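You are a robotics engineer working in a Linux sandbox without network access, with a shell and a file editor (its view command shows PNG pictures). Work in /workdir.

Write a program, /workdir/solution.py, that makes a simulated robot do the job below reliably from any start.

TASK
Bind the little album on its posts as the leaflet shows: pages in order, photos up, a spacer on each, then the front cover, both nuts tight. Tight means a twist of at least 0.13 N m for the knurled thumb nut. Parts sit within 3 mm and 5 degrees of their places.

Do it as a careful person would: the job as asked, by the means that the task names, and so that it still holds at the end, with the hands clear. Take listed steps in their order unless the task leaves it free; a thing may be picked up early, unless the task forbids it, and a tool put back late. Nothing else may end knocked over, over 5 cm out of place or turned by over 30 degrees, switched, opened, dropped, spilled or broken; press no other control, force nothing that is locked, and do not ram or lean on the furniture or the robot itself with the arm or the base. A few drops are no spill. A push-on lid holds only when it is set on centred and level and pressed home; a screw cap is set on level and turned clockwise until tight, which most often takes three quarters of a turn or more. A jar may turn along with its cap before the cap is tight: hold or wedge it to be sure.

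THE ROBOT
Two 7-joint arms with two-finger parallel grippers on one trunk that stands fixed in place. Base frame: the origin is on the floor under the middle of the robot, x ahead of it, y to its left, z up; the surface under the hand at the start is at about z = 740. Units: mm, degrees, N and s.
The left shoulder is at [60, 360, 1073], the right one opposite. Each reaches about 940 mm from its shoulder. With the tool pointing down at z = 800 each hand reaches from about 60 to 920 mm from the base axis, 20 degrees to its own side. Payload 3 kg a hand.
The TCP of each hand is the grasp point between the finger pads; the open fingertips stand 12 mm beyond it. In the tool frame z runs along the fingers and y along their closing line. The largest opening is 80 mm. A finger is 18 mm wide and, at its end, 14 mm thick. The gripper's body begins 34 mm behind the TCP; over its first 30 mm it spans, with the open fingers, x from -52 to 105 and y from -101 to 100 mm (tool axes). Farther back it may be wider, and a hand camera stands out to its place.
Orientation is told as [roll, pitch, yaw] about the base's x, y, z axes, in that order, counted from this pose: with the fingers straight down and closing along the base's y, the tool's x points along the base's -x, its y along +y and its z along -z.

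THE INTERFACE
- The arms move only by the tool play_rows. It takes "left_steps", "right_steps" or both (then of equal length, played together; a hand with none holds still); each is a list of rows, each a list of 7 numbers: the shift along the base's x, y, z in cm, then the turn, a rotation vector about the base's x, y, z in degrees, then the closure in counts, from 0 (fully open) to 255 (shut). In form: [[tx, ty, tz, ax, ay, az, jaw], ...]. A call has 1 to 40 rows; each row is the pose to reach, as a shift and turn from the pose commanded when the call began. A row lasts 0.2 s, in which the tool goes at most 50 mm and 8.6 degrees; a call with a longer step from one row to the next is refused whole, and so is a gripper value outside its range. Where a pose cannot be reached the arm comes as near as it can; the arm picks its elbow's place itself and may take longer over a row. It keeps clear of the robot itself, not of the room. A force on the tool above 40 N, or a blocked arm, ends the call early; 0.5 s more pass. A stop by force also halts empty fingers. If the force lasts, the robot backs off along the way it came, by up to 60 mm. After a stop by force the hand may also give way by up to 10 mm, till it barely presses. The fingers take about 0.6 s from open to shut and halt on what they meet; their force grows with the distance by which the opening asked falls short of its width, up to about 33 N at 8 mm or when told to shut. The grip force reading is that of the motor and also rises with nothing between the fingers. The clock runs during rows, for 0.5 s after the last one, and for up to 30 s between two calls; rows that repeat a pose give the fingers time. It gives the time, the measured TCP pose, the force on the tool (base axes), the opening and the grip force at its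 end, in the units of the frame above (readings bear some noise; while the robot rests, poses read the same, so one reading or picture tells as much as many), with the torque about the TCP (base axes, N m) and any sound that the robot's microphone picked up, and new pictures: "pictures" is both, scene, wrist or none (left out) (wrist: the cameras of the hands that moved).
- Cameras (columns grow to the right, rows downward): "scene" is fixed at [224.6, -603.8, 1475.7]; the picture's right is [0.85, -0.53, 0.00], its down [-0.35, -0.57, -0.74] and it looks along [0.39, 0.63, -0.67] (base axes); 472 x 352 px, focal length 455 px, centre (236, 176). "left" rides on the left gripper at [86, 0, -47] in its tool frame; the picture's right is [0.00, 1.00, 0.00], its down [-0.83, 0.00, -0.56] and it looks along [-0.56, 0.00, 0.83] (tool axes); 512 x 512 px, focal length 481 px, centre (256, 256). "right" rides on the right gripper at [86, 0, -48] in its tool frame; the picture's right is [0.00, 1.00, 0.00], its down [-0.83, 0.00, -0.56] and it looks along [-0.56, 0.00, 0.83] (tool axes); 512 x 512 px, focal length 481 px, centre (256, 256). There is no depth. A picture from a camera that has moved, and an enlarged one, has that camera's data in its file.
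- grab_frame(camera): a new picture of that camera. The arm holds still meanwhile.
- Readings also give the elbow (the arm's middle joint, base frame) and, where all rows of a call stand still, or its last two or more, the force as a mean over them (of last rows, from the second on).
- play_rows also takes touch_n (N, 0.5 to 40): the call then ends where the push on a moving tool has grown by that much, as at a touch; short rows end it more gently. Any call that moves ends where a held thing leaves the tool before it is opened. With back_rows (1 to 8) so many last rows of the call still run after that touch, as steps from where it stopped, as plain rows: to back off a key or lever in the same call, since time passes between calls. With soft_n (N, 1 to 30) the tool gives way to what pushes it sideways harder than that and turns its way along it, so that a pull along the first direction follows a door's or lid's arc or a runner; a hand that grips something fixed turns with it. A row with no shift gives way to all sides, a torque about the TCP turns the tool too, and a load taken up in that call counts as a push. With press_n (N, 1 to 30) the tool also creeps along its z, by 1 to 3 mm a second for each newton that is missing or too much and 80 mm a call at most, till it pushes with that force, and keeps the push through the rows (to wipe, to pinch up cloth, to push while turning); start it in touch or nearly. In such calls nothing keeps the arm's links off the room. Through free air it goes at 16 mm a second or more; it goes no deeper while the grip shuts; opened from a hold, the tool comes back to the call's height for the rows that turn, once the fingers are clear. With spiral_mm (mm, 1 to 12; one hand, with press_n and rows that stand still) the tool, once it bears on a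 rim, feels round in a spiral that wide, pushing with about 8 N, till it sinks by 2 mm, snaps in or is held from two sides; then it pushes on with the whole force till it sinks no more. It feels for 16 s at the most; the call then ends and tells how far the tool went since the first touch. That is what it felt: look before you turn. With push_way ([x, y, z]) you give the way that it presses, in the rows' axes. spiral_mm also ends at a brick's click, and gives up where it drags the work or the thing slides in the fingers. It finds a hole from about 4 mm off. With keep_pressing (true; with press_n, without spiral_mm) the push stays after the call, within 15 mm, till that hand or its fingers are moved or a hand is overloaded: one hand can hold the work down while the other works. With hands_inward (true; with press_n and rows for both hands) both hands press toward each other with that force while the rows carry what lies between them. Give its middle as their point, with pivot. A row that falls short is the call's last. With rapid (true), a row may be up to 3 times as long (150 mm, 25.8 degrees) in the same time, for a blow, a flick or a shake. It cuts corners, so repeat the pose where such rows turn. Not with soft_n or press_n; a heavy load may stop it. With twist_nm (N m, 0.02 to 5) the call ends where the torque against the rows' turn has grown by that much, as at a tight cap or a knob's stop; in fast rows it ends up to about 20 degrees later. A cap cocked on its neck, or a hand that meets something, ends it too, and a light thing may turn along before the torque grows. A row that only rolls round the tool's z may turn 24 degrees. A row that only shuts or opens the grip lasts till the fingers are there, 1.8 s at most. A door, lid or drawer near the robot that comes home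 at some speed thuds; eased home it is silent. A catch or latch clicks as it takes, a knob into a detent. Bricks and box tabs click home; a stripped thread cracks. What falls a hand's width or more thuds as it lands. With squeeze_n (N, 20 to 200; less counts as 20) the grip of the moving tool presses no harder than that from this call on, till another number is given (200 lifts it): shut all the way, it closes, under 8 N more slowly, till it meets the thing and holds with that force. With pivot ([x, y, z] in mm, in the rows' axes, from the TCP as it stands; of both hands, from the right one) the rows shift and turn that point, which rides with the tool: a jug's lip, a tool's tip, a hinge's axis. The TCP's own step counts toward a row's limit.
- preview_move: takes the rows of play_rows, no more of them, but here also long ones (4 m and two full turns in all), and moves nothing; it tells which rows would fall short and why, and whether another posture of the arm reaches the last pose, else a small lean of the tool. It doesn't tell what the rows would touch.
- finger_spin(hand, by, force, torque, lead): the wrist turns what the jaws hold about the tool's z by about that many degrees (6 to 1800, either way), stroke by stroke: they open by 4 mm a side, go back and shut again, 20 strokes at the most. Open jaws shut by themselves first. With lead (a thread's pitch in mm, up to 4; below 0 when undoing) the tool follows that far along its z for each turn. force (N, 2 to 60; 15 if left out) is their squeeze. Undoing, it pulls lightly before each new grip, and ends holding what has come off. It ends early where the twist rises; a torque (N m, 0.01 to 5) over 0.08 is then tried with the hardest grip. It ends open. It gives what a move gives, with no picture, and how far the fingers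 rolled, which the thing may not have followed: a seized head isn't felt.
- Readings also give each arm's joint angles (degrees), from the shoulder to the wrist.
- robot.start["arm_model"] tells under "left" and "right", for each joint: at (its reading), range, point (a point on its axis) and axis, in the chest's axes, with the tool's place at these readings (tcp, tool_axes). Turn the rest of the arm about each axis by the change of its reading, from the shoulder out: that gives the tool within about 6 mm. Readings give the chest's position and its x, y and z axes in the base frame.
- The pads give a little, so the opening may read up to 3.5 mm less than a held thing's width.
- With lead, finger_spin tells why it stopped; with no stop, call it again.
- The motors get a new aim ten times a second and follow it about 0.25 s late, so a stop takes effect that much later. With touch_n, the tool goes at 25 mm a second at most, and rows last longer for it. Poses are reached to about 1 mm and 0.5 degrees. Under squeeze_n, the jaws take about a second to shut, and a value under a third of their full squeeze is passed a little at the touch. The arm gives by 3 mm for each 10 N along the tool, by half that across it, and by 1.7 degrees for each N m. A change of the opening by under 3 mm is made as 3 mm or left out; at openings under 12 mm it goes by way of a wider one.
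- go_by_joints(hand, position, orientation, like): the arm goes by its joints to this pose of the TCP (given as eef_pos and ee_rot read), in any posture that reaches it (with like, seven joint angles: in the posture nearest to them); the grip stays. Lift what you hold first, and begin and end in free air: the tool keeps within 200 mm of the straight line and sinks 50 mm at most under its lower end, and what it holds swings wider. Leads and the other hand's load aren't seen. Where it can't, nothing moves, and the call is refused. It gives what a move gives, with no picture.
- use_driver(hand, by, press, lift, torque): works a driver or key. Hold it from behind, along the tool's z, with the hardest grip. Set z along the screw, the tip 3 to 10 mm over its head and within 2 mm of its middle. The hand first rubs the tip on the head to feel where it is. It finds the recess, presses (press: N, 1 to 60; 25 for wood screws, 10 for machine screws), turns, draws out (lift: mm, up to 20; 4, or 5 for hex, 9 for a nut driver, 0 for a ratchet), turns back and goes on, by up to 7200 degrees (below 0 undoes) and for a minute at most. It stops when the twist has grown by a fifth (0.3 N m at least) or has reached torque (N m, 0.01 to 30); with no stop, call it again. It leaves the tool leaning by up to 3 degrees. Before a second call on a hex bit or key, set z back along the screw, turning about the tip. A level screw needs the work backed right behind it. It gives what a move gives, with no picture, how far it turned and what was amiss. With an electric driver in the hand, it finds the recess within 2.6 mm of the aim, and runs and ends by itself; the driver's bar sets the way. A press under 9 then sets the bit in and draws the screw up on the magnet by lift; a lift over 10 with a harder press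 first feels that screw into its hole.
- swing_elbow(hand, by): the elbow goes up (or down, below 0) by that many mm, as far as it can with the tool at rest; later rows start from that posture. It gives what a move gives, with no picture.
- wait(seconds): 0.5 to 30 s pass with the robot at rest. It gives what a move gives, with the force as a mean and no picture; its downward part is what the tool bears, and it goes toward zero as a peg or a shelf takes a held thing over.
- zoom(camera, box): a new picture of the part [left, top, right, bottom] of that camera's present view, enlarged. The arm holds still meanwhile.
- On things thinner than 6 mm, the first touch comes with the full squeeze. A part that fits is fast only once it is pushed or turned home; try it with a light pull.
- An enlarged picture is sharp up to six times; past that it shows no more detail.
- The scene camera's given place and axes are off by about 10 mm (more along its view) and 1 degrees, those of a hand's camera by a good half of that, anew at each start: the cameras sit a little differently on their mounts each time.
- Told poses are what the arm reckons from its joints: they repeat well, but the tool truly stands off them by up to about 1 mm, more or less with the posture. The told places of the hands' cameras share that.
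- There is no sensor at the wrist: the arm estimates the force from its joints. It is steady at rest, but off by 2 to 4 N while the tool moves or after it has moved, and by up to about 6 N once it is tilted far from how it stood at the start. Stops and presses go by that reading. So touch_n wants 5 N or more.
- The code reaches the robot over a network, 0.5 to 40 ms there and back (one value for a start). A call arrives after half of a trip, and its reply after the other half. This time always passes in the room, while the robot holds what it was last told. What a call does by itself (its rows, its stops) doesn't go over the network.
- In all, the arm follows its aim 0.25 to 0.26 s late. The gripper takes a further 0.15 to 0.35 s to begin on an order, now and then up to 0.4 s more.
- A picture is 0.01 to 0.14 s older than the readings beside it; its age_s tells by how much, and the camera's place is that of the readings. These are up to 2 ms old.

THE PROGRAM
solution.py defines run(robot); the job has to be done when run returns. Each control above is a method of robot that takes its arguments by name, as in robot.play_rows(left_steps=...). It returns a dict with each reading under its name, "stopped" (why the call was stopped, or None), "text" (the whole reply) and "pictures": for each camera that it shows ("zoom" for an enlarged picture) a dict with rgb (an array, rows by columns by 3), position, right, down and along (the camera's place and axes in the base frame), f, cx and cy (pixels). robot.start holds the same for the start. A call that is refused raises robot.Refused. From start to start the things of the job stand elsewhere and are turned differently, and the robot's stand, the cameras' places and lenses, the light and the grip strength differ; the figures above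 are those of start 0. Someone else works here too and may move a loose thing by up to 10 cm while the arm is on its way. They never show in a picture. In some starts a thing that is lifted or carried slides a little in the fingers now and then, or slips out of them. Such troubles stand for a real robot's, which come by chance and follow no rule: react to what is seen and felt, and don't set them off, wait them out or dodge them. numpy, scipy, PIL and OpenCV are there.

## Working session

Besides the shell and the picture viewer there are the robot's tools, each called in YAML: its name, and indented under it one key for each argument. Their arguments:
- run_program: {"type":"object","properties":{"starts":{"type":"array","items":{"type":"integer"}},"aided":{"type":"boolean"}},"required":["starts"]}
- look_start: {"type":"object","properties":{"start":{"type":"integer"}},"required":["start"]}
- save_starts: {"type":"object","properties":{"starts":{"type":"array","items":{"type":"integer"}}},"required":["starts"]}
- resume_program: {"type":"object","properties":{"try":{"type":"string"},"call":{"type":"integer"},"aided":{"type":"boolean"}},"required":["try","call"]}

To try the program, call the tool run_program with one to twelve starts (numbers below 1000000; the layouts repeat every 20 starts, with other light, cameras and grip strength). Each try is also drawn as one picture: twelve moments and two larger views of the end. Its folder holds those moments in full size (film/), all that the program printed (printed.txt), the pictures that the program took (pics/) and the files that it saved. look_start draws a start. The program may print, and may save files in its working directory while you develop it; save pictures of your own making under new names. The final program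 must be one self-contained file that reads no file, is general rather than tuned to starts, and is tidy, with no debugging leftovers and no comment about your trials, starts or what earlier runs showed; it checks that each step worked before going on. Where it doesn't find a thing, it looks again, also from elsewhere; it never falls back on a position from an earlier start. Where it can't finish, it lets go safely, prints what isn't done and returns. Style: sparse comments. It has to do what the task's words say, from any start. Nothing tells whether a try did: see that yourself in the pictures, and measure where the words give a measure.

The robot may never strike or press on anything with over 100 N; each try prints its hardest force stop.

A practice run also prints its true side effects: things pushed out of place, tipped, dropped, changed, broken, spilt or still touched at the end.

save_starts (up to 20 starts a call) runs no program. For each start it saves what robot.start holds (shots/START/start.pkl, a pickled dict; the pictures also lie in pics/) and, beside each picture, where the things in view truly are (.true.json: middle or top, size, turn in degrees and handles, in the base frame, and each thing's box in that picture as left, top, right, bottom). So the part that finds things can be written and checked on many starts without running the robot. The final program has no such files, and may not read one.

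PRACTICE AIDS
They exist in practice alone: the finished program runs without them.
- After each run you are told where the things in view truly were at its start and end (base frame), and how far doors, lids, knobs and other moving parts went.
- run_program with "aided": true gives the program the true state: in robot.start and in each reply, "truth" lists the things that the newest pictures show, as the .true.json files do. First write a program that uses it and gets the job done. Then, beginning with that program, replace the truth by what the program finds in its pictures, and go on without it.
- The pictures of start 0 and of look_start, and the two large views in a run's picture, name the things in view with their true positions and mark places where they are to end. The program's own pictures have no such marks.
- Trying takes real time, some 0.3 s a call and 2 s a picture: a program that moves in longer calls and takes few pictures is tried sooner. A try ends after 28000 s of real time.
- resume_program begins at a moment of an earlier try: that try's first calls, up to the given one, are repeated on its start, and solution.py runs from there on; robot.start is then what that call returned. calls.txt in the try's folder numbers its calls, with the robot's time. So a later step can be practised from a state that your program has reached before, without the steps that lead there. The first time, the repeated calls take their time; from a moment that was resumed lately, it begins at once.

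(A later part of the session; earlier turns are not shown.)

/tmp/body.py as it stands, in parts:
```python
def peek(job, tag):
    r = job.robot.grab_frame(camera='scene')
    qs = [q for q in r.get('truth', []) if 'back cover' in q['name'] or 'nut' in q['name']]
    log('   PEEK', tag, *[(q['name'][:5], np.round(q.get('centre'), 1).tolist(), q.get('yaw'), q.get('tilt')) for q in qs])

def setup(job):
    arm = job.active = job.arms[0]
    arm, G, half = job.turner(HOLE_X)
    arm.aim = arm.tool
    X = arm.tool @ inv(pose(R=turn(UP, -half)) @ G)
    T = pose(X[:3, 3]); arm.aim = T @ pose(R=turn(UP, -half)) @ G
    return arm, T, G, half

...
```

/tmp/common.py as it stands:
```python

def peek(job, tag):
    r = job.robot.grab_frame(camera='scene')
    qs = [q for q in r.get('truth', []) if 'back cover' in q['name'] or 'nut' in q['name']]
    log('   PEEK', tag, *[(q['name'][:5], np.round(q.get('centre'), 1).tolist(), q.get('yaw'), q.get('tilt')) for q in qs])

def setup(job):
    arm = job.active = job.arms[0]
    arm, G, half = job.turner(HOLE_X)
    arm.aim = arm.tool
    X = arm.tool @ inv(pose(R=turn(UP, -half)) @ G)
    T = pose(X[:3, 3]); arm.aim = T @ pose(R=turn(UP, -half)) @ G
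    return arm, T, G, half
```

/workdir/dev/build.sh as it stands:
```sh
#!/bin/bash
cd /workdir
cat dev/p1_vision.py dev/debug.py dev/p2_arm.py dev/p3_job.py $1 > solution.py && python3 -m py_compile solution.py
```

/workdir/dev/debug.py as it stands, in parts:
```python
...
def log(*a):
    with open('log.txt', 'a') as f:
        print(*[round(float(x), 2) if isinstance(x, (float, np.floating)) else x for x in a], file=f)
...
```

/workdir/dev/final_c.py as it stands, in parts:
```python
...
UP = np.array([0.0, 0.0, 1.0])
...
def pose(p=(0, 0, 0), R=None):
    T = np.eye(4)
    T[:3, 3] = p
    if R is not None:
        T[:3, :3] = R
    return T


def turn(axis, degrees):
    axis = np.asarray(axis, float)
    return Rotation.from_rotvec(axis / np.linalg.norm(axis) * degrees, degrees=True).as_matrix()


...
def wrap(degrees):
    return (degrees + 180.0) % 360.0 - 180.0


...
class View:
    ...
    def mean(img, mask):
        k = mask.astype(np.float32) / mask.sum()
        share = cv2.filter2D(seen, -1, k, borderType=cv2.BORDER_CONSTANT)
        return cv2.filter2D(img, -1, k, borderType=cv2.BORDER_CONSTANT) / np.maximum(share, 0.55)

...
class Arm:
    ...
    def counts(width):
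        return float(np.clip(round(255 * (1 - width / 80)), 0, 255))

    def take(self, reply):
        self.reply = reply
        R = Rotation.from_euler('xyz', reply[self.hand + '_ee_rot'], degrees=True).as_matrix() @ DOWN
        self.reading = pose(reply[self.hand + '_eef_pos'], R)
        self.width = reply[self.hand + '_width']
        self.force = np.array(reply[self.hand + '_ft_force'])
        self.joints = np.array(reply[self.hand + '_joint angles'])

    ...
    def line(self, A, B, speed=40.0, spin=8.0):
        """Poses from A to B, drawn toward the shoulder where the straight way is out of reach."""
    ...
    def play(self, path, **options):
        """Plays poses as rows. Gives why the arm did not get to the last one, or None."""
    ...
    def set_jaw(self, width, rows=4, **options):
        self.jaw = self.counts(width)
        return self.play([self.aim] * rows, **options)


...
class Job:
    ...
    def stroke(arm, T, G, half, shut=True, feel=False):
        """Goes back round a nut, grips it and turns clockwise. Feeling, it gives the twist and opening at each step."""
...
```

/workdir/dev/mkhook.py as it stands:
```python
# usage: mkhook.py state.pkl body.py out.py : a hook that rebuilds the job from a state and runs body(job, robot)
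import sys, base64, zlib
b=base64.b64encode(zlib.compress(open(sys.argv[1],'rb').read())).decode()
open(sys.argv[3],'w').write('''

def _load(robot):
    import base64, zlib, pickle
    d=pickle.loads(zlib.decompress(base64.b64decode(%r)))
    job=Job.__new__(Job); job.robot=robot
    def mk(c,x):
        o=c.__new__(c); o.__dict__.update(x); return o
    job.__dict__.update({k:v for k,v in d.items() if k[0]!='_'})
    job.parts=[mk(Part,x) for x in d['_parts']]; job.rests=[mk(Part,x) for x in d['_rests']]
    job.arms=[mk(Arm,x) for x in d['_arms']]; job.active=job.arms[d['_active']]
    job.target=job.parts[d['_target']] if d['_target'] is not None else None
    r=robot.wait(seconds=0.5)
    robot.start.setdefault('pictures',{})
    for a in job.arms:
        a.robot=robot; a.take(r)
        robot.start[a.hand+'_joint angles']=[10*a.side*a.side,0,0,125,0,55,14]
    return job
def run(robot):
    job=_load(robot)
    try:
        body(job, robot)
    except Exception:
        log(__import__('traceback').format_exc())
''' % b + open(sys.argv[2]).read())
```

run_program:
  starts: [77,78,79,80,81,82,83,84,85,86,87,106]

```text
start 77: the program ran to its end; ended at 976 s after 665 calls; force stops 0; side effects: none; picture: runs/041_start77/film.png
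truly, at the start (base frame, mm): red album page middle [645.0, -230.0, 767.0], turned -90.0 degrees; spacer strip middle [705.0, 305.0, 766.0], turned 0.0 degrees; yellow album page middle [535.0, 190.0, 767.0], turned -90.0 degrees; spacer strip middle [705.0, 360.0, 766.0], turned 0.0 degrees; green album page middle [755.0, 190.0, 767.0], turned -90.0 degrees; spacer strip middle [705.0, -345.0, 766.0], turned 0.0 degrees; teal album page middle [535.0, -230.0, 767.0], turned -90.0 degrees; spacer strip middle [705.0, -400.0, 766.0], turned 0.0 degrees; pink album page middle [645.0, 190.0, 767.0], turned -90.0 degrees; spacer strip middle [515.0, -20.0, 766.0], turned -90.0 degrees; front cover middle [755.0, -230.0, 766.0], turned -90.0 degrees; knurled thumb nut middle [580.0, 15.0, 759.0], turned -90.0 degrees; knurled thumb nut middle [580.0, -55.0, 759.0], turned -90.0 degrees; back cover middle [685.0, -20.0, 792.0], turned -90.0 degrees; grey project board middle [645.0, -20.0, 755.0], turned -90.0 degrees; album leaflet middle [974.0, 70.0, 873.0], turned -100.0 degrees
truly, at the end (base frame, mm): red album page middle [685.0, -19.0, 773.0], turned -91.0 degrees; spacer strip middle [704.0, -19.0, 796.0], turned -90.0 degrees; yellow album page middle [684.0, -19.0, 780.0], turned -91.0 degrees; spacer strip middle [704.0, -19.0, 803.0], turned -90.0 degrees; green album page middle [684.0, -19.0, 787.0], turned -90.0 degrees; spacer strip middle [704.0, -20.0, 782.0], turned 90.0 degrees; teal album page middle [684.0, -19.0, 794.0], turned -91.0 degrees; spacer strip middle [705.0, -19.0, 789.0], turned 90.0 degrees; pink album page middle [684.0, -19.0, 801.0], turned -91.0 degrees; spacer strip middle [704.0, -19.0, 775.0], turned -90.0 degrees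; front cover middle [684.0, -19.0, 807.0], turned -90.0 degrees; knurled thumb nut middle [705.0, 30.0, 814.0], turned 166.0 degrees; knurled thumb nut middle [705.0, -70.0, 814.0], turned -146.0 degrees; back cover middle [685.0, -19.0, 792.0], turned -90.0 degrees; grey project board middle [645.0, -20.0, 755.0], turned -90.0 degrees
The album is bound; the nuts hold against 0.21 and 0.17 N m.

start 78: the program ran to its end; ended at 943 s after 600 calls; force stops 0; side effects: none; picture: runs/041_start78/film.png
truly, at the start (base frame, mm): red album page middle [545.0, -280.0, 767.0], turned -90.0 degrees; spacer strip middle [605.0, 255.0, 766.0], turned 0.0 degrees; yellow album page middle [435.0, 140.0, 767.0], turned -90.0 degrees; spacer strip middle [605.0, 310.0, 766.0], turned 0.0 degrees; green album page middle [655.0, 140.0, 767.0], turned -90.0 degrees; spacer strip middle [605.0, -395.0, 766.0], turned 0.0 degrees; teal album page middle [435.0, -280.0, 767.0], turned -90.0 degrees; spacer strip middle [605.0, -450.0, 766.0], turned 0.0 degrees; pink album page middle [545.0, 140.0, 767.0], turned -90.0 degrees; spacer strip middle [415.0, -70.0, 766.0], turned -90.0 degrees; front cover middle [655.0, -280.0, 766.0], turned -90.0 degrees; knurled thumb nut middle [493.0, -19.0, 759.0], turned 51.0 degrees; knurled thumb nut middle [473.0, -120.0, 759.0], turned 19.0 degrees; back cover middle [585.0, -70.0, 792.0], turned -90.0 degrees; grey project board middle [545.0, -70.0, 755.0], turned -90.0 degrees; album leaflet middle [869.0, -124.0, 873.0], turned -84.0 degrees
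truly, at the end (base frame, mm): red album page middle [585.0, -70.0, 773.0], turned -91.0 degrees; spacer strip middle [605.0, -71.0, 796.0], turned -91.0 degrees; yellow album page middle [585.0, -70.0, 780.0], turned -91.0 degrees; spacer strip middle [605.0, -71.0, 803.0], turned -91.0 degrees; green album page middle [585.0, -70.0, 787.0], turned -91.0 degrees; teal album page middle [586.0, -71.0, 794.0], turned -90.0 degrees; spacer strip middle [605.0, -71.0, 789.0], turned 89.0 degrees; pink album page middle [585.0, -71.0, 801.0], turned -91.0 degrees; front cover middle [585.0, -71.0, 806.0], turned -90.0 degrees; knurled thumb nut middle [605.0, -120.0, 814.0], turned 23.0 degrees; knurled thumb nut middle [605.0, -20.0, 814.0], turned -42.0 degrees; red twine middle [662.0, 412.0, 745.0]; back cover middle [585.0, -70.0, 792.0], turned -90.0 degrees; grey project board middle [545.0, -70.0, 755.0], turned -90.0 degrees
The album is bound; the nuts hold against 0.22 and 0.17 N m.

start 79: the program ran to its end; ended at 1024 s after 642 calls; force stops 0; side effects: none; picture: runs/041_start79/film.png
truly, at the start (base frame, mm): red album page middle [545.0, -180.0, 767.0], turned -90.0 degrees; spacer strip middle [605.0, 355.0, 766.0], turned 0.0 degrees; yellow album page middle [435.0, 240.0, 767.0], turned -90.0 degrees; spacer strip middle [605.0, 410.0, 766.0], turned 0.0 degrees; green album page middle [655.0, 240.0, 767.0], turned -90.0 degrees; spacer strip middle [605.0, -295.0, 766.0], turned 0.0 degrees; teal album page middle [435.0, -180.0, 767.0], turned -90.0 degrees; spacer strip middle [605.0, -350.0, 766.0], turned 0.0 degrees; pink album page middle [545.0, 240.0, 767.0], turned -90.0 degrees; spacer strip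 middle [415.0, 30.0, 766.0], turned -90.0 degrees; front cover middle [655.0, -180.0, 766.0], turned -90.0 degrees; knurled thumb nut middle [480.0, 65.0, 759.0], turned -90.0 degrees; knurled thumb nut middle [480.0, -5.0, 759.0], turned -90.0 degrees; back cover middle [585.0, 30.0, 792.0], turned -90.0 degrees; grey project board middle [545.0, 30.0, 755.0], turned -90.0 degrees; album leaflet middle [858.0, 1.0, 873.0], turned -100.0 degrees
truly, at the end (base frame, mm): red album page middle [584.0, 30.0, 773.0], turned -90.0 degrees; spacer strip middle [604.0, 30.0, 782.0], turned -91.0 degrees; yellow album page middle [585.0, 30.0, 780.0], turned -90.0 degrees; spacer strip middle [605.0, 31.0, 789.0], turned -91.0 degrees; green album page middle [585.0, 31.0, 787.0], turned -90.0 degrees; spacer strip middle [605.0, 31.0, 796.0], turned 89.0 degrees; teal album page middle [585.0, 30.0, 794.0], turned -91.0 degrees; spacer strip middle [605.0, 30.0, 803.0], turned 89.0 degrees; pink album page middle [585.0, 31.0, 801.0], turned -91.0 degrees; spacer strip middle [605.0, 30.0, 775.0], turned -90.0 degrees; front cover middle [585.0, 31.0, 806.0], turned -91.0 degrees; knurled thumb nut middle [605.0, 80.0, 814.0], turned 130.0 degrees; knurled thumb nut middle [605.0, -20.0, 814.0], turned -148.0 degrees; red twine middle [662.0, 512.0, 745.0]; back cover middle [585.0, 30.0, 792.0], turned -90.0 degrees; grey project board middle [545.0, 30.0, 755.0], turned -90.0 degrees
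Trying again: the right arm stopped: stopped in row 7 (right hand): the held thing left the tool; the commanded pose is now the measured one.
The album is bound; the nuts hold against 0.30 and 0.35 N m.

start 80: the program ran to its end; ended at 1459 s after 1184 calls; force stops 0; side effects: none; picture: runs/041_start80/film.png
truly, at the start (base frame, mm): red album page middle [645.0, -180.0, 767.0], turned -90.0 degrees; spacer strip middle [705.0, 355.0, 766.0], turned 0.0 degrees; yellow album page middle [535.0, 240.0, 767.0], turned -90.0 degrees; spacer strip middle [705.0, 410.0, 766.0], turned 0.0 degrees; green album page middle [755.0, 240.0, 767.0], turned -90.0 degrees; spacer strip middle [705.0, -295.0, 766.0], turned 0.0 degrees; teal album page middle [535.0, -180.0, 767.0], turned -90.0 degrees; spacer strip middle [705.0, -350.0, 766.0], turned 0.0 degrees; pink album page middle [645.0, 240.0, 767.0], turned -90.0 degrees; spacer strip middle [515.0, 30.0, 766.0], turned -90.0 degrees; front cover middle [755.0, -180.0, 766.0], turned -90.0 degrees; knurled thumb nut middle [574.0, 81.0, 759.0], turned -144.0 degrees; knurled thumb nut middle [580.0, -5.0, 759.0], turned -90.0 degrees; grey project board middle [645.0, 30.0, 755.0], turned -90.0 degrees; back cover middle [685.0, 30.0, 792.0], turned -90.0 degrees
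truly, at the end (base frame, mm): red album page middle [685.0, 30.0, 773.0], turned -91.0 degrees; spacer strip middle [705.0, 30.0, 782.0], turned -91.0 degrees; yellow album page middle [685.0, 30.0, 780.0], turned -90.0 degrees; spacer strip middle [705.0, 30.0, 789.0], turned -90.0 degrees; green album page middle [685.0, 30.0, 787.0], turned -91.0 degrees; spacer strip middle [706.0, 30.0, 796.0], turned 90.0 degrees; teal album page middle [686.0, 30.0, 794.0], turned -90.0 degrees; spacer strip middle [706.0, 30.0, 803.0], turned 89.0 degrees; pink album page middle [685.0, 30.0, 801.0], turned -90.0 degrees; spacer strip middle [705.0, 30.0, 775.0], turned -91.0 degrees; front cover middle [686.0, 30.0, 807.0], turned -90.0 degrees; knurled thumb nut middle [705.0, 80.0, 814.0], turned 113.0 degrees; knurled thumb nut middle [705.0, -20.0, 814.0], turned -127.0 degrees; back cover middle [685.0, 30.0, 792.0], turned -90.0 degrees; grey project board middle [645.0, 30.0, 755.0], turned -90.0 degrees
The album is bound; the nuts hold against 0.12 and 0.17 N m.
Not sure: a nut was turned till the hardest grip slipped, but its twist read under 0.13 N m.

start 81: the program ran to its end; ended at 1131 s after 718 calls; force stops 0; side effects: none; picture: runs/041_start81/film.png
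truly, at the start (base frame, mm): red album page middle [745.0, -380.0, 767.0], turned -90.0 degrees; spacer strip middle [805.0, 155.0, 766.0], turned 0.0 degrees; yellow album page middle [635.0, 40.0, 767.0], turned -90.0 degrees; spacer strip middle [805.0, 210.0, 766.0], turned 0.0 degrees; green album page middle [855.0, 40.0, 767.0], turned -90.0 degrees; spacer strip middle [805.0, -495.0, 766.0], turned 0.0 degrees; teal album page middle [635.0, -380.0, 767.0], turned -90.0 degrees; spacer strip middle [805.0, -550.0, 766.0], turned 0.0 degrees; pink album page middle [745.0, 40.0, 767.0], turned -90.0 degrees; spacer strip middle [615.0, -170.0, 766.0], turned -90.0 degrees; front cover middle [855.0, -380.0, 766.0], turned -90.0 degrees; knurled thumb nut middle [665.0, -123.0, 759.0], turned 16.0 degrees; knurled thumb nut middle [680.0, -205.0, 759.0], turned -90.0 degrees
truly, at the end (base frame, mm): red album page middle [784.0, -170.0, 773.0], turned -91.0 degrees; spacer strip middle [804.0, -170.0, 803.0], turned -90.0 degrees; yellow album page middle [784.0, -170.0, 780.0], turned -90.0 degrees; green album page middle [785.0, -171.0, 787.0], turned -91.0 degrees; teal album page middle [785.0, -171.0, 794.0], turned -90.0 degrees; pink album page middle [784.0, -170.0, 801.0], turned -90.0 degrees; front cover middle [784.0, -170.0, 806.0], turned -90.0 degrees; knurled thumb nut middle [805.0, -120.0, 814.0], turned -66.0 degrees; knurled thumb nut middle [805.0, -220.0, 814.0], turned -168.0 degrees; back cover middle [785.0, -170.0, 792.0], turned -90.0 degrees; grey project board middle [745.0, -170.0, 755.0], turned -90.0 degrees
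Trying again: the spacer slid in the fingers.
Trying again: the spacer slid in the fingers.
Trying again: the spacer slid in the fingers.
The album is bound; the nuts hold against 0.20 and 0.17 N m.

start 82: the program ran to its end; ended at 956 s after 607 calls; force stops 0; side effects: none; picture: runs/041_start82/film.png
truly, at the start (base frame, mm): red album page middle [595.0, -280.0, 767.0], turned -90.0 degrees; spacer strip middle [655.0, 255.0, 766.0], turned 0.0 degrees; yellow album page middle [485.0, 140.0, 767.0], turned -90.0 degrees; spacer strip middle [655.0, 310.0, 766.0], turned 0.0 degrees; green album page middle [705.0, 140.0, 767.0], turned -90.0 degrees; spacer strip middle [655.0, -395.0, 766.0], turned 0.0 degrees; teal album page middle [485.0, -280.0, 767.0], turned -90.0 degrees; spacer strip middle [655.0, -450.0, 766.0], turned 0.0 degrees; pink album page middle [595.0, 140.0, 767.0], turned -90.0 degrees; spacer strip middle [465.0, -70.0, 766.0], turned -90.0 degrees; front cover middle [705.0, -280.0, 766.0], turned -90.0 degrees; knurled thumb nut middle [546.0, -25.0, 759.0], turned 76.0 degrees; knurled thumb nut middle [530.0, -105.0, 759.0], turned -90.0 degrees; back cover middle [635.0, -70.0, 792.0], turned -90.0 degrees; grey project board middle [595.0, -70.0, 755.0], turned -90.0 degrees; red twine middle [712.0, 412.0, 745.0]
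truly, at the end (base frame, mm): red album page middle [635.0, -70.0, 773.0], turned -90.0 degrees; yellow album page middle [635.0, -69.0, 780.0], turned -90.0 degrees; spacer strip middle [655.0, -70.0, 803.0], turned -90.0 degrees; green album page middle [636.0, -69.0, 787.0], turned -90.0 degrees; teal album page middle [635.0, -70.0, 794.0], turned -90.0 degrees; spacer strip middle [655.0, -69.0, 789.0], turned 90.0 degrees; pink album page middle [635.0, -69.0, 801.0], turned -90.0 degrees; spacer strip middle [655.0, -69.0, 775.0], turned -90.0 degrees; front cover middle [635.0, -70.0, 806.0], turned -90.0 degrees; knurled thumb nut middle [655.0, -120.0, 814.0], turned 32.0 degrees; knurled thumb nut middle [655.0, -20.0, 814.0], turned -168.0 degrees; back cover middle [635.0, -70.0, 792.0], turned -90.0 degrees; grey project board middle [595.0, -70.0, 755.0], turned -90.0 degrees; red twine middle [712.0, 412.0, 745.0]
The album is bound; the nuts hold against 0.24 and 0.31 N m.

start 83: the program ran to its end; ended at 1040 s after 634 calls; force stops 0; side effects: none; picture: runs/041_start83/film.png
truly, at the start (base frame, mm): red album page middle [545.0, -280.0, 767.0], turned -90.0 degrees; spacer strip middle [605.0, 255.0, 766.0], turned 0.0 degrees; yellow album page middle [435.0, 140.0, 767.0], turned -90.0 degrees; spacer strip middle [605.0, 310.0, 766.0], turned 0.0 degrees; green album page middle [655.0, 140.0, 767.0], turned -90.0 degrees; spacer strip middle [605.0, -395.0, 766.0], turned 0.0 degrees; teal album page middle [435.0, -280.0, 767.0], turned -90.0 degrees; spacer strip middle [605.0, -450.0, 766.0], turned 0.0 degrees; pink album page middle [545.0, 140.0, 767.0], turned -90.0 degrees; spacer strip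 middle [415.0, -70.0, 766.0], turned -90.0 degrees; front cover middle [655.0, -280.0, 766.0], turned -90.0 degrees; knurled thumb nut middle [469.0, -25.0, 759.0], turned -79.0 degrees; knurled thumb nut middle [480.0, -105.0, 759.0], turned -90.0 degrees; back cover middle [585.0, -70.0, 792.0], turned -90.0 degrees; grey project board middle [545.0, -70.0, 755.0], turned -90.0 degrees; red twine middle [662.0, 412.0, 745.0]
truly, at the end (base frame, mm): red album page middle [585.0, -70.0, 773.0], turned -90.0 degrees; yellow album page middle [586.0, -70.0, 780.0], turned -90.0 degrees; spacer strip middle [605.0, -71.0, 803.0], turned -90.0 degrees; green album page middle [585.0, -70.0, 787.0], turned -91.0 degrees; teal album page middle [585.0, -71.0, 794.0], turned -90.0 degrees; pink album page middle [584.0, -70.0, 801.0], turned -90.0 degrees; front cover middle [585.0, -70.0, 806.0], turned -90.0 degrees; knurled thumb nut middle [605.0, -20.0, 814.0], turned -158.0 degrees; knurled thumb nut middle [605.0, -120.0, 814.0], turned -169.0 degrees; red twine middle [662.0, 412.0, 745.0]; back cover middle [585.0, -70.0, 792.0], turned -90.0 degrees; grey project board middle [545.0, -70.0, 755.0], turned -90.0 degrees
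The album is bound; the nuts hold against 0.30 and 0.25 N m.

start 84: the program ran to its end; ended at 1192 s after 887 calls; force stops 0; side effects: none; picture: runs/041_start84/film.png
truly, at the start (base frame, mm): red album page middle [695.0, -380.0, 767.0], turned -90.0 degrees; spacer strip middle [755.0, 155.0, 766.0], turned 0.0 degrees; yellow album page middle [585.0, 40.0, 767.0], turned -90.0 degrees; spacer strip middle [755.0, 210.0, 766.0], turned 0.0 degrees; green album page middle [805.0, 40.0, 767.0], turned -90.0 degrees; spacer strip middle [755.0, -495.0, 766.0], turned 0.0 degrees; teal album page middle [585.0, -380.0, 767.0], turned -90.0 degrees; spacer strip middle [755.0, -550.0, 766.0], turned 0.0 degrees; pink album page middle [695.0, 40.0, 767.0], turned -90.0 degrees; spacer strip middle [565.0, -170.0, 766.0], turned -90.0 degrees; front cover middle [805.0, -380.0, 766.0], turned -90.0 degrees; knurled thumb nut middle [630.0, -135.0, 759.0], turned -90.0 degrees; knurled thumb nut middle [630.0, -205.0, 759.0], turned -90.0 degrees
truly, at the end (base frame, mm): red album page middle [735.0, -171.0, 773.0], turned -90.0 degrees; yellow album page middle [735.0, -170.0, 780.0], turned -90.0 degrees; spacer strip middle [755.0, -170.0, 803.0], turned -90.0 degrees; green album page middle [735.0, -171.0, 787.0], turned -90.0 degrees; teal album page middle [735.0, -170.0, 794.0], turned -90.0 degrees; pink album page middle [735.0, -171.0, 801.0], turned -90.0 degrees; front cover middle [735.0, -171.0, 807.0], turned -90.0 degrees; knurled thumb nut middle [755.0, -220.0, 814.0], turned -104.0 degrees; knurled thumb nut middle [755.0, -120.0, 814.0], turned -155.0 degrees; back cover middle [735.0, -170.0, 792.0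], turned -90.0 degrees; grey project board middle [695.0, -170.0, 755.0], turned -90.0 degrees
The album is bound; the nuts hold against 0.18 and 0.34 N m.

start 85: the program ran to its end; ended at 919 s after 578 calls; force stops 0; side effects: none; picture: runs/041_start85/film.png
truly, at the start (base frame, mm): red album page middle [695.0, -280.0, 767.0], turned -90.0 degrees; spacer strip middle [755.0, 255.0, 766.0], turned 0.0 degrees; yellow album page middle [585.0, 140.0, 767.0], turned -90.0 degrees; spacer strip middle [755.0, 310.0, 766.0], turned 0.0 degrees; green album page middle [805.0, 140.0, 767.0], turned -90.0 degrees; spacer strip middle [755.0, -395.0, 766.0], turned 0.0 degrees; teal album page middle [585.0, -280.0, 767.0], turned -90.0 degrees; spacer strip middle [755.0, -450.0, 766.0], turned 0.0 degrees; pink album page middle [695.0, 140.0, 767.0], turned -90.0 degrees; spacer strip middle [565.0, -70.0, 766.0], turned -90.0 degrees; front cover middle [805.0, -280.0, 766.0], turned -90.0 degrees; knurled thumb nut middle [630.0, -35.0, 759.0], turned -90.0 degrees; knurled thumb nut middle [627.0, -124.0, 759.0], turned 14.0 degrees; back cover middle [735.0, -70.0, 792.0], turned -90.0 degrees; grey project board middle [695.0, -70.0, 755.0], turned -90.0 degrees
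truly, at the end (base frame, mm): red album page middle [735.0, -70.0, 773.0], turned -90.0 degrees; yellow album page middle [736.0, -70.0, 780.0], turned -91.0 degrees; spacer strip middle [755.0, -70.0, 802.0], turned -91.0 degrees; green album page middle [735.0, -70.0, 787.0], turned -91.0 degrees; teal album page middle [736.0, -70.0, 794.0], turned -91.0 degrees; pink album page middle [735.0, -70.0, 801.0], turned -91.0 degrees; front cover middle [735.0, -70.0, 806.0], turned -91.0 degrees; knurled thumb nut middle [755.0, -120.0, 814.0], turned -158.0 degrees; knurled thumb nut middle [755.0, -20.0, 814.0], turned -93.0 degrees; back cover middle [735.0, -70.0, 792.0], turned -90.0 degrees; grey project board middle [695.0, -70.0, 755.0], turned -90.0 degrees
The album is bound; the nuts hold against 0.40 and 0.35 N m.

start 86: the program ran to its end; ended at 1212 s after 706 calls; force stops 0; side effects: none; picture: runs/041_start86/film.png
truly, at the start (base frame, mm): red album page middle [745.0, -230.0, 767.0], turned -90.0 degrees; spacer strip middle [805.0, 305.0, 766.0], turned 0.0 degrees; yellow album page middle [635.0, 190.0, 767.0], turned -90.0 degrees; spacer strip middle [805.0, 360.0, 766.0], turned 0.0 degrees; green album page middle [855.0, 190.0, 767.0], turned -90.0 degrees; spacer strip middle [805.0, -345.0, 766.0], turned 0.0 degrees; teal album page middle [635.0, -230.0, 767.0], turned -90.0 degrees; spacer strip middle [805.0, -400.0, 766.0], turned 0.0 degrees; pink album page middle [745.0, 190.0, 767.0], turned -90.0 degrees; spacer strip middle [615.0, -20.0, 766.0], turned -90.0 degrees; front cover middle [855.0, -230.0, 766.0], turned -90.0 degrees; knurled thumb nut middle [680.0, 15.0, 759.0], turned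 -90.0 degrees; knurled thumb nut middle [680.0, -55.0, 759.0], turned -90.0 degrees; back cover middle [785.0, -20.0, 792.0], turned -90.0 degrees; grey project board middle [745.0, -20.0, 755.0], turned -90.0 degrees
truly, at the end (base frame, mm): red album page middle [786.0, -19.0, 773.0], turned -90.0 degrees; yellow album page middle [785.0, -19.0, 780.0], turned -91.0 degrees; green album page middle [785.0, -19.0, 787.0], turned -90.0 degrees; teal album page middle [785.0, -19.0, 794.0], turned -91.0 degrees; pink album page middle [785.0, -19.0, 801.0], turned -91.0 degrees; front cover middle [785.0, -19.0, 806.0], turned -90.0 degrees; knurled thumb nut middle [805.0, 31.0, 814.0], turned 132.0 degrees; knurled thumb nut middle [805.0, -69.0, 814.0], turned 177.0 degrees; back cover middle [785.0, -19.0, 792.0], turned -90.0 degrees; grey project board middle [745.0, -20.0, 755.0], turned -90.0 degrees
Trying again: the right arm stopped: stopped in row 21 (right hand): the held thing left the tool; the commanded pose is now the measured one.
Trying again: the right arm stopped: out of reach.
Trying again: the left arm stopped: stopped in row 6 (left hand): the held thing left the tool; the commanded pose is now the measured one.
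The album is bound; the nuts hold against 0.37 and 0.30 N m.

start 87: the program ran to its end; ended at 1235 s after 706 calls; force stops 0; side effects: none; picture: runs/041_start87/film.png
truly, at the start (base frame, mm): red album page middle [745.0, -280.0, 767.0], turned -90.0 degrees; spacer strip middle [805.0, 255.0, 766.0], turned 0.0 degrees; yellow album page middle [635.0, 140.0, 767.0], turned -90.0 degrees; spacer strip middle [805.0, 310.0, 766.0], turned 0.0 degrees; green album page middle [855.0, 140.0, 767.0], turned -90.0 degrees; spacer strip middle [805.0, -395.0, 766.0], turned 0.0 degrees; teal album page middle [635.0, -280.0, 767.0], turned -90.0 degrees; spacer strip middle [805.0, -450.0, 766.0], turned 0.0 degrees; pink album page middle [745.0, 140.0, 767.0], turned -90.0 degrees; spacer strip middle [615.0, -70.0, 766.0], turned -90.0 degrees; front cover middle [855.0, -280.0, 766.0], turned -90.0 degrees; knurled thumb nut middle [680.0, -35.0, 759.0], turned -90.0 degrees; knurled thumb nut middle [679.0, -95.0, 759.0], turned -105.0 degrees; red twine middle [862.0, 412.0, 745.0]; grey project board middle [745.0, -70.0, 755.0], turned -90.0 degrees; back cover middle [785.0, -70.0, 792.0], turned -90.0 degrees
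truly, at the end (base frame, mm): red album page middle [785.0, -70.0, 773.0], turned -90.0 degrees; yellow album page middle [786.0, -70.0, 780.0], turned -90.0 degrees; spacer strip middle [805.0, -71.0, 803.0], turned -91.0 degrees; green album page middle [785.0, -70.0, 787.0], turned -90.0 degrees; teal album page middle [786.0, -70.0, 794.0], turned -91.0 degrees; pink album page middle [786.0, -71.0, 801.0], turned -90.0 degrees; front cover middle [785.0, -71.0, 806.0], turned -91.0 degrees; knurled thumb nut middle [805.0, -20.0, 814.0], turned 172.0 degrees; knurled thumb nut middle [805.0, -120.0, 814.0], turned 169.0 degrees; back cover middle [785.0, -70.0, 792.0], turned -90.0 degrees; grey project board middle [745.0, -70.0, 755.0], turned -90.0 degrees
The album is bound; the nuts hold against 0.29 and 0.22 N m.

start 106: the program ran to its end; ended at 1099 s after 697 calls; force stops 0; side effects: none; picture: runs/041_start106/film.png
truly, at the start (base frame, mm): red album page middle [745.0, -230.0, 767.0], turned -90.0 degrees; spacer strip middle [805.0, 305.0, 766.0], turned 0.0 degrees; yellow album page middle [635.0, 190.0, 767.0], turned -90.0 degrees; spacer strip middle [805.0, 360.0, 766.0], turned 0.0 degrees; green album page middle [855.0, 190.0, 767.0], turned -90.0 degrees; spacer strip middle [805.0, -345.0, 766.0], turned 0.0 degrees; teal album page middle [635.0, -230.0, 767.0], turned -90.0 degrees; spacer strip middle [805.0, -400.0, 766.0], turned 0.0 degrees; pink album page middle [745.0, 190.0, 767.0], turned -90.0 degrees; spacer strip middle [615.0, -20.0, 766.0], turned -90.0 degrees; front cover middle [855.0, -230.0, 766.0], turned -90.0 degrees; knurled thumb nut middle [680.0, 15.0, 759.0], turned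 -90.0 degrees; knurled thumb nut middle [680.0, -55.0, 759.0], turned -90.0 degrees; grey project board middle [745.0, -20.0, 755.0], turned -90.0 degrees
truly, at the end (base frame, mm): red album page middle [785.0, -18.0, 773.0], turned -91.0 degrees; yellow album page middle [785.0, -19.0, 780.0], turned -91.0 degrees; green album page middle [785.0, -18.0, 787.0], turned -91.0 degrees; teal album page middle [785.0, -19.0, 794.0], turned -90.0 degrees; pink album page middle [785.0, -19.0, 801.0], turned -91.0 degrees; front cover middle [785.0, -19.0, 807.0], turned -91.0 degrees; knurled thumb nut middle [805.0, 31.0, 814.0], turned 155.0 degrees; knurled thumb nut middle [805.0, -69.0, 814.0], turned -136.0 degrees; back cover middle [785.0, -19.0, 792.0], turned -90.0 degrees; grey project board middle [745.0, -20.0, 755.0], turned -90.0 degrees
Trying again: the nut is not where it was.
Trying again: the nut is not where it was.
The album is bound; the nuts hold against 0.22 and 0.20 N m.
```

```bash
cd /workdir; cat > dev/phase.py <<'E'
import re,glob,sys,numpy as np
np.set_printoptions(precision=2,suppress=True,linewidth=200)
for f in sorted(sum((glob.glob(p) for p in sys.argv[1:]),[])):
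    groups=[]
    for l in open(f):
        if '  strokes' in l: groups.append(dict(name=l.split('strokes')[1].split()[:2],g=[],i=[],N=0,est=None))
        elif '    stroke' in l and groups:
            arrs=re.findall(r'\[([^\]]*)\]',l)
            if len(arrs)==3:
                t,w=(np.array(a.split(),float)[1:] for a in arrs[1:])
                if w.min()>22: groups[-1]['i'].append(t)
                elif (np.diff(w)<0).any() and (np.diff(w)>0).any():
                    groups[-1]['g'].append((t,w)); groups[-1]['N']=float(l.split(']')[1].split()[0])
        elif '  twist' in l and groups: groups[-1]['est']=l.split()[1]
    for g in groups:
        if not g['g'] or not g['i']: continue
        idle=np.mean(np.concatenate(g['i']))
        bins={}
        for t,w in g['g']:
            top=np.flatnonzero(w>=w.max()-0.05)
            runs=np.split(top,np.flatnonzero(np.diff(top)>2)+1)
            c=np.mean(max(runs,key=len))
            for k in range(len(t)):
                ph=((k-c)*60/21+22.5)%45-22.5
                bins.setdefault(int((ph+22.5)//5.625),[]).append(t[k]-idle)
        print(f.split('/')[1][4:],*g['name'],'N',g['N'],'est',g['est'],'n',len(g['g']),'idle %.2f'%idle,np.array([np.mean(bins.get(b,[np.nan])) for b in range(8)]))
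E
python3 dev/phase.py 'runs/035_*/log.txt'
```

```text
start43 right 75 N 35.4 est 0.21 n 1 idle 0.05 [0.14 0.23 0.23 0.23 0.12 0.09 0.   0.05]
start43 right 75 N 34.7 est 0.32 n 1 idle -0.01 [ 0.31  0.34  0.26  0.16  0.21  0.02 -0.05  0.06]
start43 right 75 N 34.9 est 0.25 n 1 idle 0.05 [0.32 0.26 0.08 0.1  0.16 0.06 0.11 0.13]
start44 right 75 N 26.0 est 0.22 n 1 idle 0.09 [ 0.22  0.23  0.18  0.14  0.08  0.02 -0.08 -0.01]
start44 right 75 N 26.1 est 0.23 n 1 idle 0.05 [0.27 0.22 0.16 0.17 0.15 0.08 0.05 0.09]
start44 right 75 N 26.3 est 0.17 n 1 idle 0.07 [ 0.15  0.21  0.13  0.1   0.1   0.07 -0.06 -0.08]
start52 right 75 N 36.8 est 0.3 n 1 idle 0.04 [0.31 0.26 0.23 0.15 0.12 0.04 0.02 0.07]
start52 right 75 N 37.3 est 0.18 n 1 idle 0.04 [ 0.32  0.15  0.09  0.14  0.06  0.06 -0.03  0.14]
start52 right 75 N 36.8 est 0.24 n 1 idle 0.06 [ 0.19  0.23  0.22  0.17  0.1   0.09  0.01 -0.12]
start53 right 75 N 24.5 est 0.2 n 2 idle 0.01 [ 0.21  0.21  0.15  0.07  0.12  0.07 -0.04  0.02]
start53 right 75 N 25.3 est 0.16 n 1 idle 0.07 [ 0.11  0.27  0.2   0.2   0.01 -0.01 -0.18 -0.09]
start53 right 75 N 25.1 est 0.19 n 1 idle 0.04 [0.13 0.2  0.25 0.09 0.09 0.07 0.06 0.08]
start54 left 75 N 36.8 est 0.24 n 1 idle 0.15 [ 0.16  0.38  0.22  0.12  0.05 -0.01 -0.02 -0.  ]
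start54 right 75 N 37.2 est 0.36 n 1 idle -0.04 [ 0.32  0.39  0.32  0.34  0.2   0.01 -0.    0.04]
start54 left 75 N 37.0 est 0.23 n 1 idle 0.11 [ 0.27  0.29  0.18  0.06  0.11  0.16 -0.07 -0.01]
start55 left 75 N 32.3 est 0.24 n 1 idle 0.04 [ 0.29  0.3   0.22  0.13  0.03 -0.03 -0.04 -0.  ]
start55 right 75 N 32.3 est 0.22 n 1 idle 0.11 [ 0.25  0.21  0.19  0.15  0.09  0.06 -0.01  0.06]
start55 left 75 N 32.4 est 0.27 n 1 idle 0.01 [ 0.26  0.3   0.22  0.21  0.12 -0.03 -0.01  0.1 ]
start56 right 75 N 40.8 est 0.3 n 1 idle -0.06 [ 0.23  0.34  0.23  0.22  0.12  0.05 -0.05 -0.02]
start56 right 75 N 41.6 est 0.32 n 1 idle -0.05 [ 0.3   0.36  0.26  0.22  0.14  0.18  0.11 -0.01]
start56 right 75 N 40.7 est 0.34 n 1 idle -0.06 [ 0.36  0.46  0.21  0.24  0.26  0.03 -0.07  0.04]
start57 left 75 N 42.1 est 0.35 n 1 idle -0.06 [ 0.43  0.27  0.32  0.28  0.12  0.09 -0.02  0.2 ]
start57 right 75 N 41.9 est 0.32 n 1 idle 0.13 [ 0.37  0.29  0.29  0.11  0.19  0.03 -0.14  0.16]
start57 right 75 N 41.9 est 0.33 n 1 idle 0.12 [ 0.3   0.28  0.37  0.25  0.12  0.07 -0.06  0.04]
start58 right 75 N 23.7 est 0.27 n 1 idle -0.09 [0.21 0.21 0.24 0.03 0.2  0.12 0.14 0.06]
start58 right 75 N 24.2 est 0.27 n 1 idle -0.09 [0.2  0.21 0.14 0.08 0.13 0.03 0.01 0.09]
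start58 right 75 N 24.0 est 0.2 n 3 idle -0.06 [0.25 0.18 0.19 0.12 0.09 0.03 0.03 0.05]
start59 left 75 N 32.6 est 0.25 n 1 idle 0.09 [ 0.34  0.2   0.26  0.05  0.06  0.05 -0.06  0.08]
start59 right 75 N 33.6 est 0.23 n 1 idle 0.03 [0.2  0.18 0.26 0.24 0.12 0.08 0.   0.03]
start59 right 75 N 32.9 est 0.32 n 1 idle -0.00 [0.33 0.31 0.32 0.17 0.13 0.12 0.06 0.09]
start61 right 75 N 38.2 est 0.3 n 1 idle 0.01 [ 0.33  0.33  0.22  0.09  0.02  0.04 -0.01  0.07]
start61 right 75 N 38.0 est 0.26 n 1 idle 0.06 [ 0.23  0.27  0.22  0.24  0.25  0.11  0.06 -0.09]
start61 right 75 N 37.9 est 0.32 n 1 idle 0.03 [ 0.22  0.35  0.32  0.29  0.14  0.03 -0.05 -0.03]
start64 right 75 N 24.3 est 0.12 n 8 idle 0.05 [ 0.1   0.09  0.11  0.1   0.08  0.03 -0.03 -0.04]
start64 right 75 N 23.3 est 0.27 n 1 idle -0.03 [ 0.31  0.25  0.16  0.07  0.03 -0.06 -0.11  0.11]
start64 right 75 N 24.0 est 0.16 n 6 idle 0.00 [ 0.16  0.17  0.11  0.12  0.04  0.05 -0.02  0.02]
```

```bash
cd /workdir; python3 - <<'E'
import re,numpy as np
for l in open('runs/035_start64/log.txt'):
    if '  strokes' in l or 'nut at' in l or '  twist' in l: print(l.strip()[:120])
    elif '    stroke' in l:
        arrs=re.findall(r'\[([^\]]*)\]',l)
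        if len(arrs)==3:
            t,w=(np.array(a.split(),float) for a in arrs[1:])
            if w.min()<22:
                print('   W',' '.join('%3d'%round(x*10-160) for x in w), 'F',arrs[0]); print('   T',' '.join('%3d'%round(x*100) for x in t))
            else: print('   i',' '.join('%3d'%round(x*100) for x in t), 'F',arrs[0])
E
```

```text
strokes right 75 [-0.87 -0.5   0.  ] [ 0.  0. -1.]
[91]  nut at [-49.91  19.34  47.91] 1.0
[92]  nut at [-50.28  19.24  44.56] 0.98
[93]  nut at [-50.33  19.11  43.39] 0.95
[94]  nut at [-50.46  19.53  43.74] 0.96
   W  11  13  13  13  13  11  10   6   5   3   2   2   3   5   6  10  10  11  13  13  13  11 F  0.2  1.2 -0.5
   T  18  23  15  15   7  -6  -5 -19 -17 -19 -19 -10  15  20  16  23  18  18  21  27  17  12
   i   6   5   2   5  -3   3 -10  -9 -16  -5  -7   0   0   1  13  12  11  10   9   1   8   2 F  1.7 -0.3  0. 
twist 0.13 0.03 7
   W  10  11  13  13  13  11  10  10   6   2   0  -2   0   2   3   5   6   8  10  10  10  10 F  1.  -0.1 -0.5
   T   7   8  27  23  15  11  19  12   1  -1  -2   6   5  -3   3  14  25  27  21  20  12  11
   i  -4  -7   0 -11  -2 -11 -22  -8 -12  -9  -7   9  22  12  18  21  12  19  16  13  21   8 F  1.2  0.7 -0.4
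twist 0.11 0.03 15
   W   6   8  10  10  10  10   8   6   5   3   2  -2  -2   0   2   3   6   8  10  10  10  10 F 1.1 0.4 0. 
   T   6  14  13   2   0  -5  -7  -1   1   6  -6   7  15  13  24  14  23  23  27  21  16  11
   i  18  14  10   4 -10  -6  -4  10   3   0   8  -1  -1   0   3  14   9   8   7  17  13  12 F  0.7  1.5 -1.1
twist 0.11 0.02 22
   W   6   6   8  10  10  10  10   8   6   5   2   0  -2  -2   2   2   5   6   8  10  10  10 F  0.5  0.4 -1.3
   T  16  18  25  14  24   7   3   3   5   9   2  -3   7  30  40  27  26  14  20  21  19  15
   i -12  -2  -1 -10 -12  -4 -17 -16 -10  -3   2   5 -12  -5   1  15   2   4   8   3  -3   0 F  2.1  1.  -0.6
twist 0.16 0.02 30
   W   5   6   8  10  10  10  10  10   8   6   3   2   0  -2   0   2   3   6   6  10  10  10 F  0.3  0.4 -0.5
   T  15  20  19  18  -2   0   0   9   4 -10  -8  -3   1   2   2  -1  -4  12   1  -3   5  10
   i   7   7  11  16  16   9  15  17  10  -2   3  -8  11  18  21  22  20  22  13  12   6   0 F 1.5 0.3 0.7
twist 0.12 0.02 37
   W   3   5   6   8  10  10  10  10   8   6   5   2   2  -2  -2   0   2   5   6   8  10  10 F  0.8  0.6 -0.3
   T  10  26  27  16  24  29  21  15  11   6  15   8   7  13  20  23  12   8   9   3   2  -1
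   i  28  10  12  10  23  22  18  18  15  17  16  13  14  15   6   2   0   0 -14 -12  -1  -5 F  1.9  0.7 -0.4
twist 0.11 0.02 46
   W   2   3   6   6   8  10  10  10  10   8   6   5   2   0  -2   0   2   3   5   6   8  10 F  0.3  0.7 -0.2
   T  -8   2   5   1   8   7   6   5   0   8  10  17  11  12  13  30  36  34  33  23  33  27
   i   2 -10 -12  -8  -1   0  -1   4  11   2   6  -3   1   5  14  14  21  21  16  11  13  -2 F  1.3  0.  -0.1
twist 0.12 0.02 49
   W   0   2   3   6   8  10  10  10  10  10   8   6   3   2   0  -2   0   2   3   6   8  10 F  1.7 -1.7 -0.8
   T   4  10  14  14  16   7  20  38  41  28  22   1   4   9  -2   4   9  11   8  15  15  14
   i -11  -4  -4   7   5  10  16  15   2  -5  -4  -8  -3   0  12  13  17  23  20  25  17  22 F  1.7 -1.2  0. 
twist 0.12 0.02 50
strokes right 75 [-0.87 -0.5   0.  ] [ 0.  0. -1.]
[99]  nut at [49.55 20.27 47.86] 0.99
[100]  nut at [49.15 20.37 44.5 ] 0.95
[101]  nut at [49.31 19.85 43.06] 0.9
   W   3   2   2   3   5   6  10  10  11  13  13  13  11  10   8   6   3   2   2   2   5   6 F  1.6  0.6 -0.6
   T   3  18  25  32  30  23   8  11  15   4   1  -2  -3 -15 -11 -17  -8  -5  19  31  29  29
   i -13  -7  -7 -17 -26 -14  -2  -6  -2  -4 -11   2 -11 -11   0   9  11   6  -9  15   4  12 F  1.  -0.7 -0.9
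twist 0.27 0.04 10
strokes right 75 [-0.87 -0.5   0.  ] [ 0.  0. -1.]
[102]  nut at [-50.55  19.99  42.81] 0.95
   W   2   2   3   6   8  10  11  13  13  13  11  11  10   6   5   2   2   2   3   6   8  10 F  1.5 -1.5 -2. 
   T  -4  16  15  16  16   9   9  13   6   1  -1  -1  -3 -19 -15 -15  -5   4   5   0   1  -4
   i   5   4  -1   4   5  -5 -12  -9 -14 -19  -6 -12 -17 -10   1   1  16   3  -6   3  -2   9 F  0.1  0.1 -3. 
twist 0.11 0.03 11
   W   2   0   0   2   3   6   8  10  10  10  10  10   8   6   3   2   0  -2   0   2   3   6 F  0.1 -0.2  0.9
   T  -2  15  18  18   1  11   8   7   2   2   0  -2  -6   2  -8 -11   3  11  14  22  25  32
   i   8   4   1   1  10   3  -1   2   3   4  12  17   4  10   7   9  19  19  11   8   2  25 F  2.1 -0.3 -1.6
twist 0.09 0.03 20
   W   3   2   2   3   5   6  10  11  11  13  13  13  11  10   8   6   3   2   2   3   5   6 F  1.2  0.3 -1.9
   T  10  11  27  30  34  25  31  21   1   4   0  -9  -8  -9  -7  -5  -5   7  18  25  24  25
   i   3  -1   5  12  10  11   8   4 -11 -18  -2   7  15  17   6   8  -2 -11 -13 -16  -1 -12 F  1.8  0.6 -2.1
twist 0.14 0.02 31
   W   3   2   2   2   3   6   8  10  11  13  13  13  13  11  10   6   5   3   2   2   3   6 F  1.1  0.  -0.2
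   T -11  -5  13  19  24  20  22   8  14  14   4  -3   2   9  11  -3  -9 -17   2  22  28  10
   i  14  12  14  10   3   1  -5 -13 -14  -4  -7  -8   6   5  -8   4   5   2  -4 -10  -5 -16 F  1.4 -0.2 -2.2
twist 0.16 0.02 40
   W   6   3   2   2   3   5   6  10  10  11  13  13  13  11  10  10   6   3   2   2   2   3 F  0.  -1.  -0.4
   T   6   4   4   3   1  -4  -5  -4   3   3   2   6   5  14  10  10   7   8   8  18  24  29
   i   5   5   3  -5  -3  -4 -12  -2  -5   9  -4  -3  -3  -6  -3   3  10  12   1   3  10   4 F  2.8 -0.5 -1.4
twist 0.14 0.02 49
   W   6   5   3   2   2   3   6   8  10  11  13  13  13  13  11  10   8   5   3   2   2   3 F  1.5 -1.1 -1.2
   T  -2 -12  -8   6  22  21  35  37  28  25  30  26  26  13  20  24  18   7   6   9  10  12
   i   7  21  16  20  16  -1   2   0  -4  -3 -11 -12 -15 -21 -21 -11 -11  -4   2  -4  -9  -5 F  0.8  0.1 -1.3
twist 0.16 0.02 57
```

```bash
cd /workdir; cat /tmp/common.py > /tmp/body.py; cat >> /tmp/body.py <<'E'

def body(job, robot):
    arm, T, G, half = setup(job)
    for _ in range(4):
        job.stroke(arm, T, G, half)
    tw, w = job.stroke(arm, T, G, 30, feel=True)
    ang = np.linspace(30, -30, len(w))
    ph = np.angle(((w - w.mean()) * np.exp(1j * np.radians(8 * ang))).sum())
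    flat = wrap(np.degrees(ph) + 180) / 8
    log('flat', flat)
    at = lambda a: T @ pose(R=turn(UP, a)) @ G
    M = lambda: arm.reply[arm.hand + '_torque'][2]
    for past in (6, 9, 12):
        out = []
        for k in range(7):
            arm.jaw = arm.counts(26)
            arm.play(arm.line(arm.aim, at(flat)), rapid=True); r = [M()]
            arm.set_jaw(0, 2); r += [M()]; ws = [arm.width]
            arm.play([at(flat - past)], rapid=True); r += [M()]; ws += [arm.width]
            arm.play([arm.aim] * 3); r += [M()]; ws += [arm.width]
            arm.set_jaw(26, 2); r += [M()]; ws += [arm.width]
            arm.play([arm.aim] * 3); r += [M()]
            log(past, np.array(r), np.array(ws), arm.reply['t']); out.append(r)
        out = np.array(out)
        log('mean', out.mean(0), 'steps sd', np.diff(out, axis=1).std(0))
    r = []
    for k in range(12):
        arm.take(robot.wait(seconds=1)); r.append(M())
    log('wait', np.array(r))
    peek(job, 'end')
E
python3 dev/mkhook.py runs/024_start2006/state_1970.0.pkl /tmp/body.py /tmp/hook.py; bash dev/build.sh /tmp/hook.py
```

```text
(no output)
```

resume_program:
  try: "036_start66"
  call: 908
  aided: true

```text
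start 66: the program ran to its end; ended at 1506 s after 171 calls; force stops 0; side effects: none; picture: runs/042_start66/film.png
truly, at the start (base frame, mm): red album page middle [745.0, -230.0, 767.0], turned -90.0 degrees; spacer strip middle [805.0, 305.0, 766.0], turned 0.0 degrees; yellow album page middle [635.0, 190.0, 767.0], turned -90.0 degrees; spacer strip middle [805.0, 360.0, 766.0], turned 0.0 degrees; green album page middle [855.0, 190.0, 767.0], turned -90.0 degrees; spacer strip middle [805.0, -345.0, 766.0], turned 0.0 degrees; teal album page middle [635.0, -230.0, 767.0], turned -90.0 degrees; spacer strip middle [805.0, -400.0, 766.0], turned 0.0 degrees; pink album page middle [745.0, 190.0, 767.0], turned -90.0 degrees; spacer strip middle [615.0, -20.0, 766.0], turned -90.0 degrees; front cover middle [855.0, -230.0, 766.0], turned -90.0 degrees; knurled thumb nut middle [680.0, 15.0, 759.0], turned -90.0 degrees; knurled thumb nut middle [680.0, -55.0, 759.0], turned -90.0 degrees; red twine middle [862.0, 462.0, 745.0]; grey project board middle [745.0, -20.0, 755.0], turned -90.0 degrees; back cover middle [785.0, -20.0, 792.0], turned -90.0 degrees
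truly, at the end (base frame, mm): red album page middle [785.0, -19.0, 773.0], turned -90.0 degrees; yellow album page middle [785.0, -19.0, 780.0], turned -90.0 degrees; green album page middle [784.0, -19.0, 787.0], turned -90.0 degrees; teal album page middle [785.0, -19.0, 794.0], turned -91.0 degrees; pink album page middle [784.0, -19.0, 801.0], turned -91.0 degrees; front cover middle [784.0, -19.0, 807.0], turned -91.0 degrees; knurled thumb nut middle [805.0, -70.0, 814.0], turned -145.0 degrees; back cover middle [785.0, -20.0, 792.0], turned -90.0 degrees; grey project board middle [745.0, -19.0, 755.0], turned -90.0 degrees; album leaflet middle [1079.0, 27.0, 873.0], turned -80.0 degrees
```

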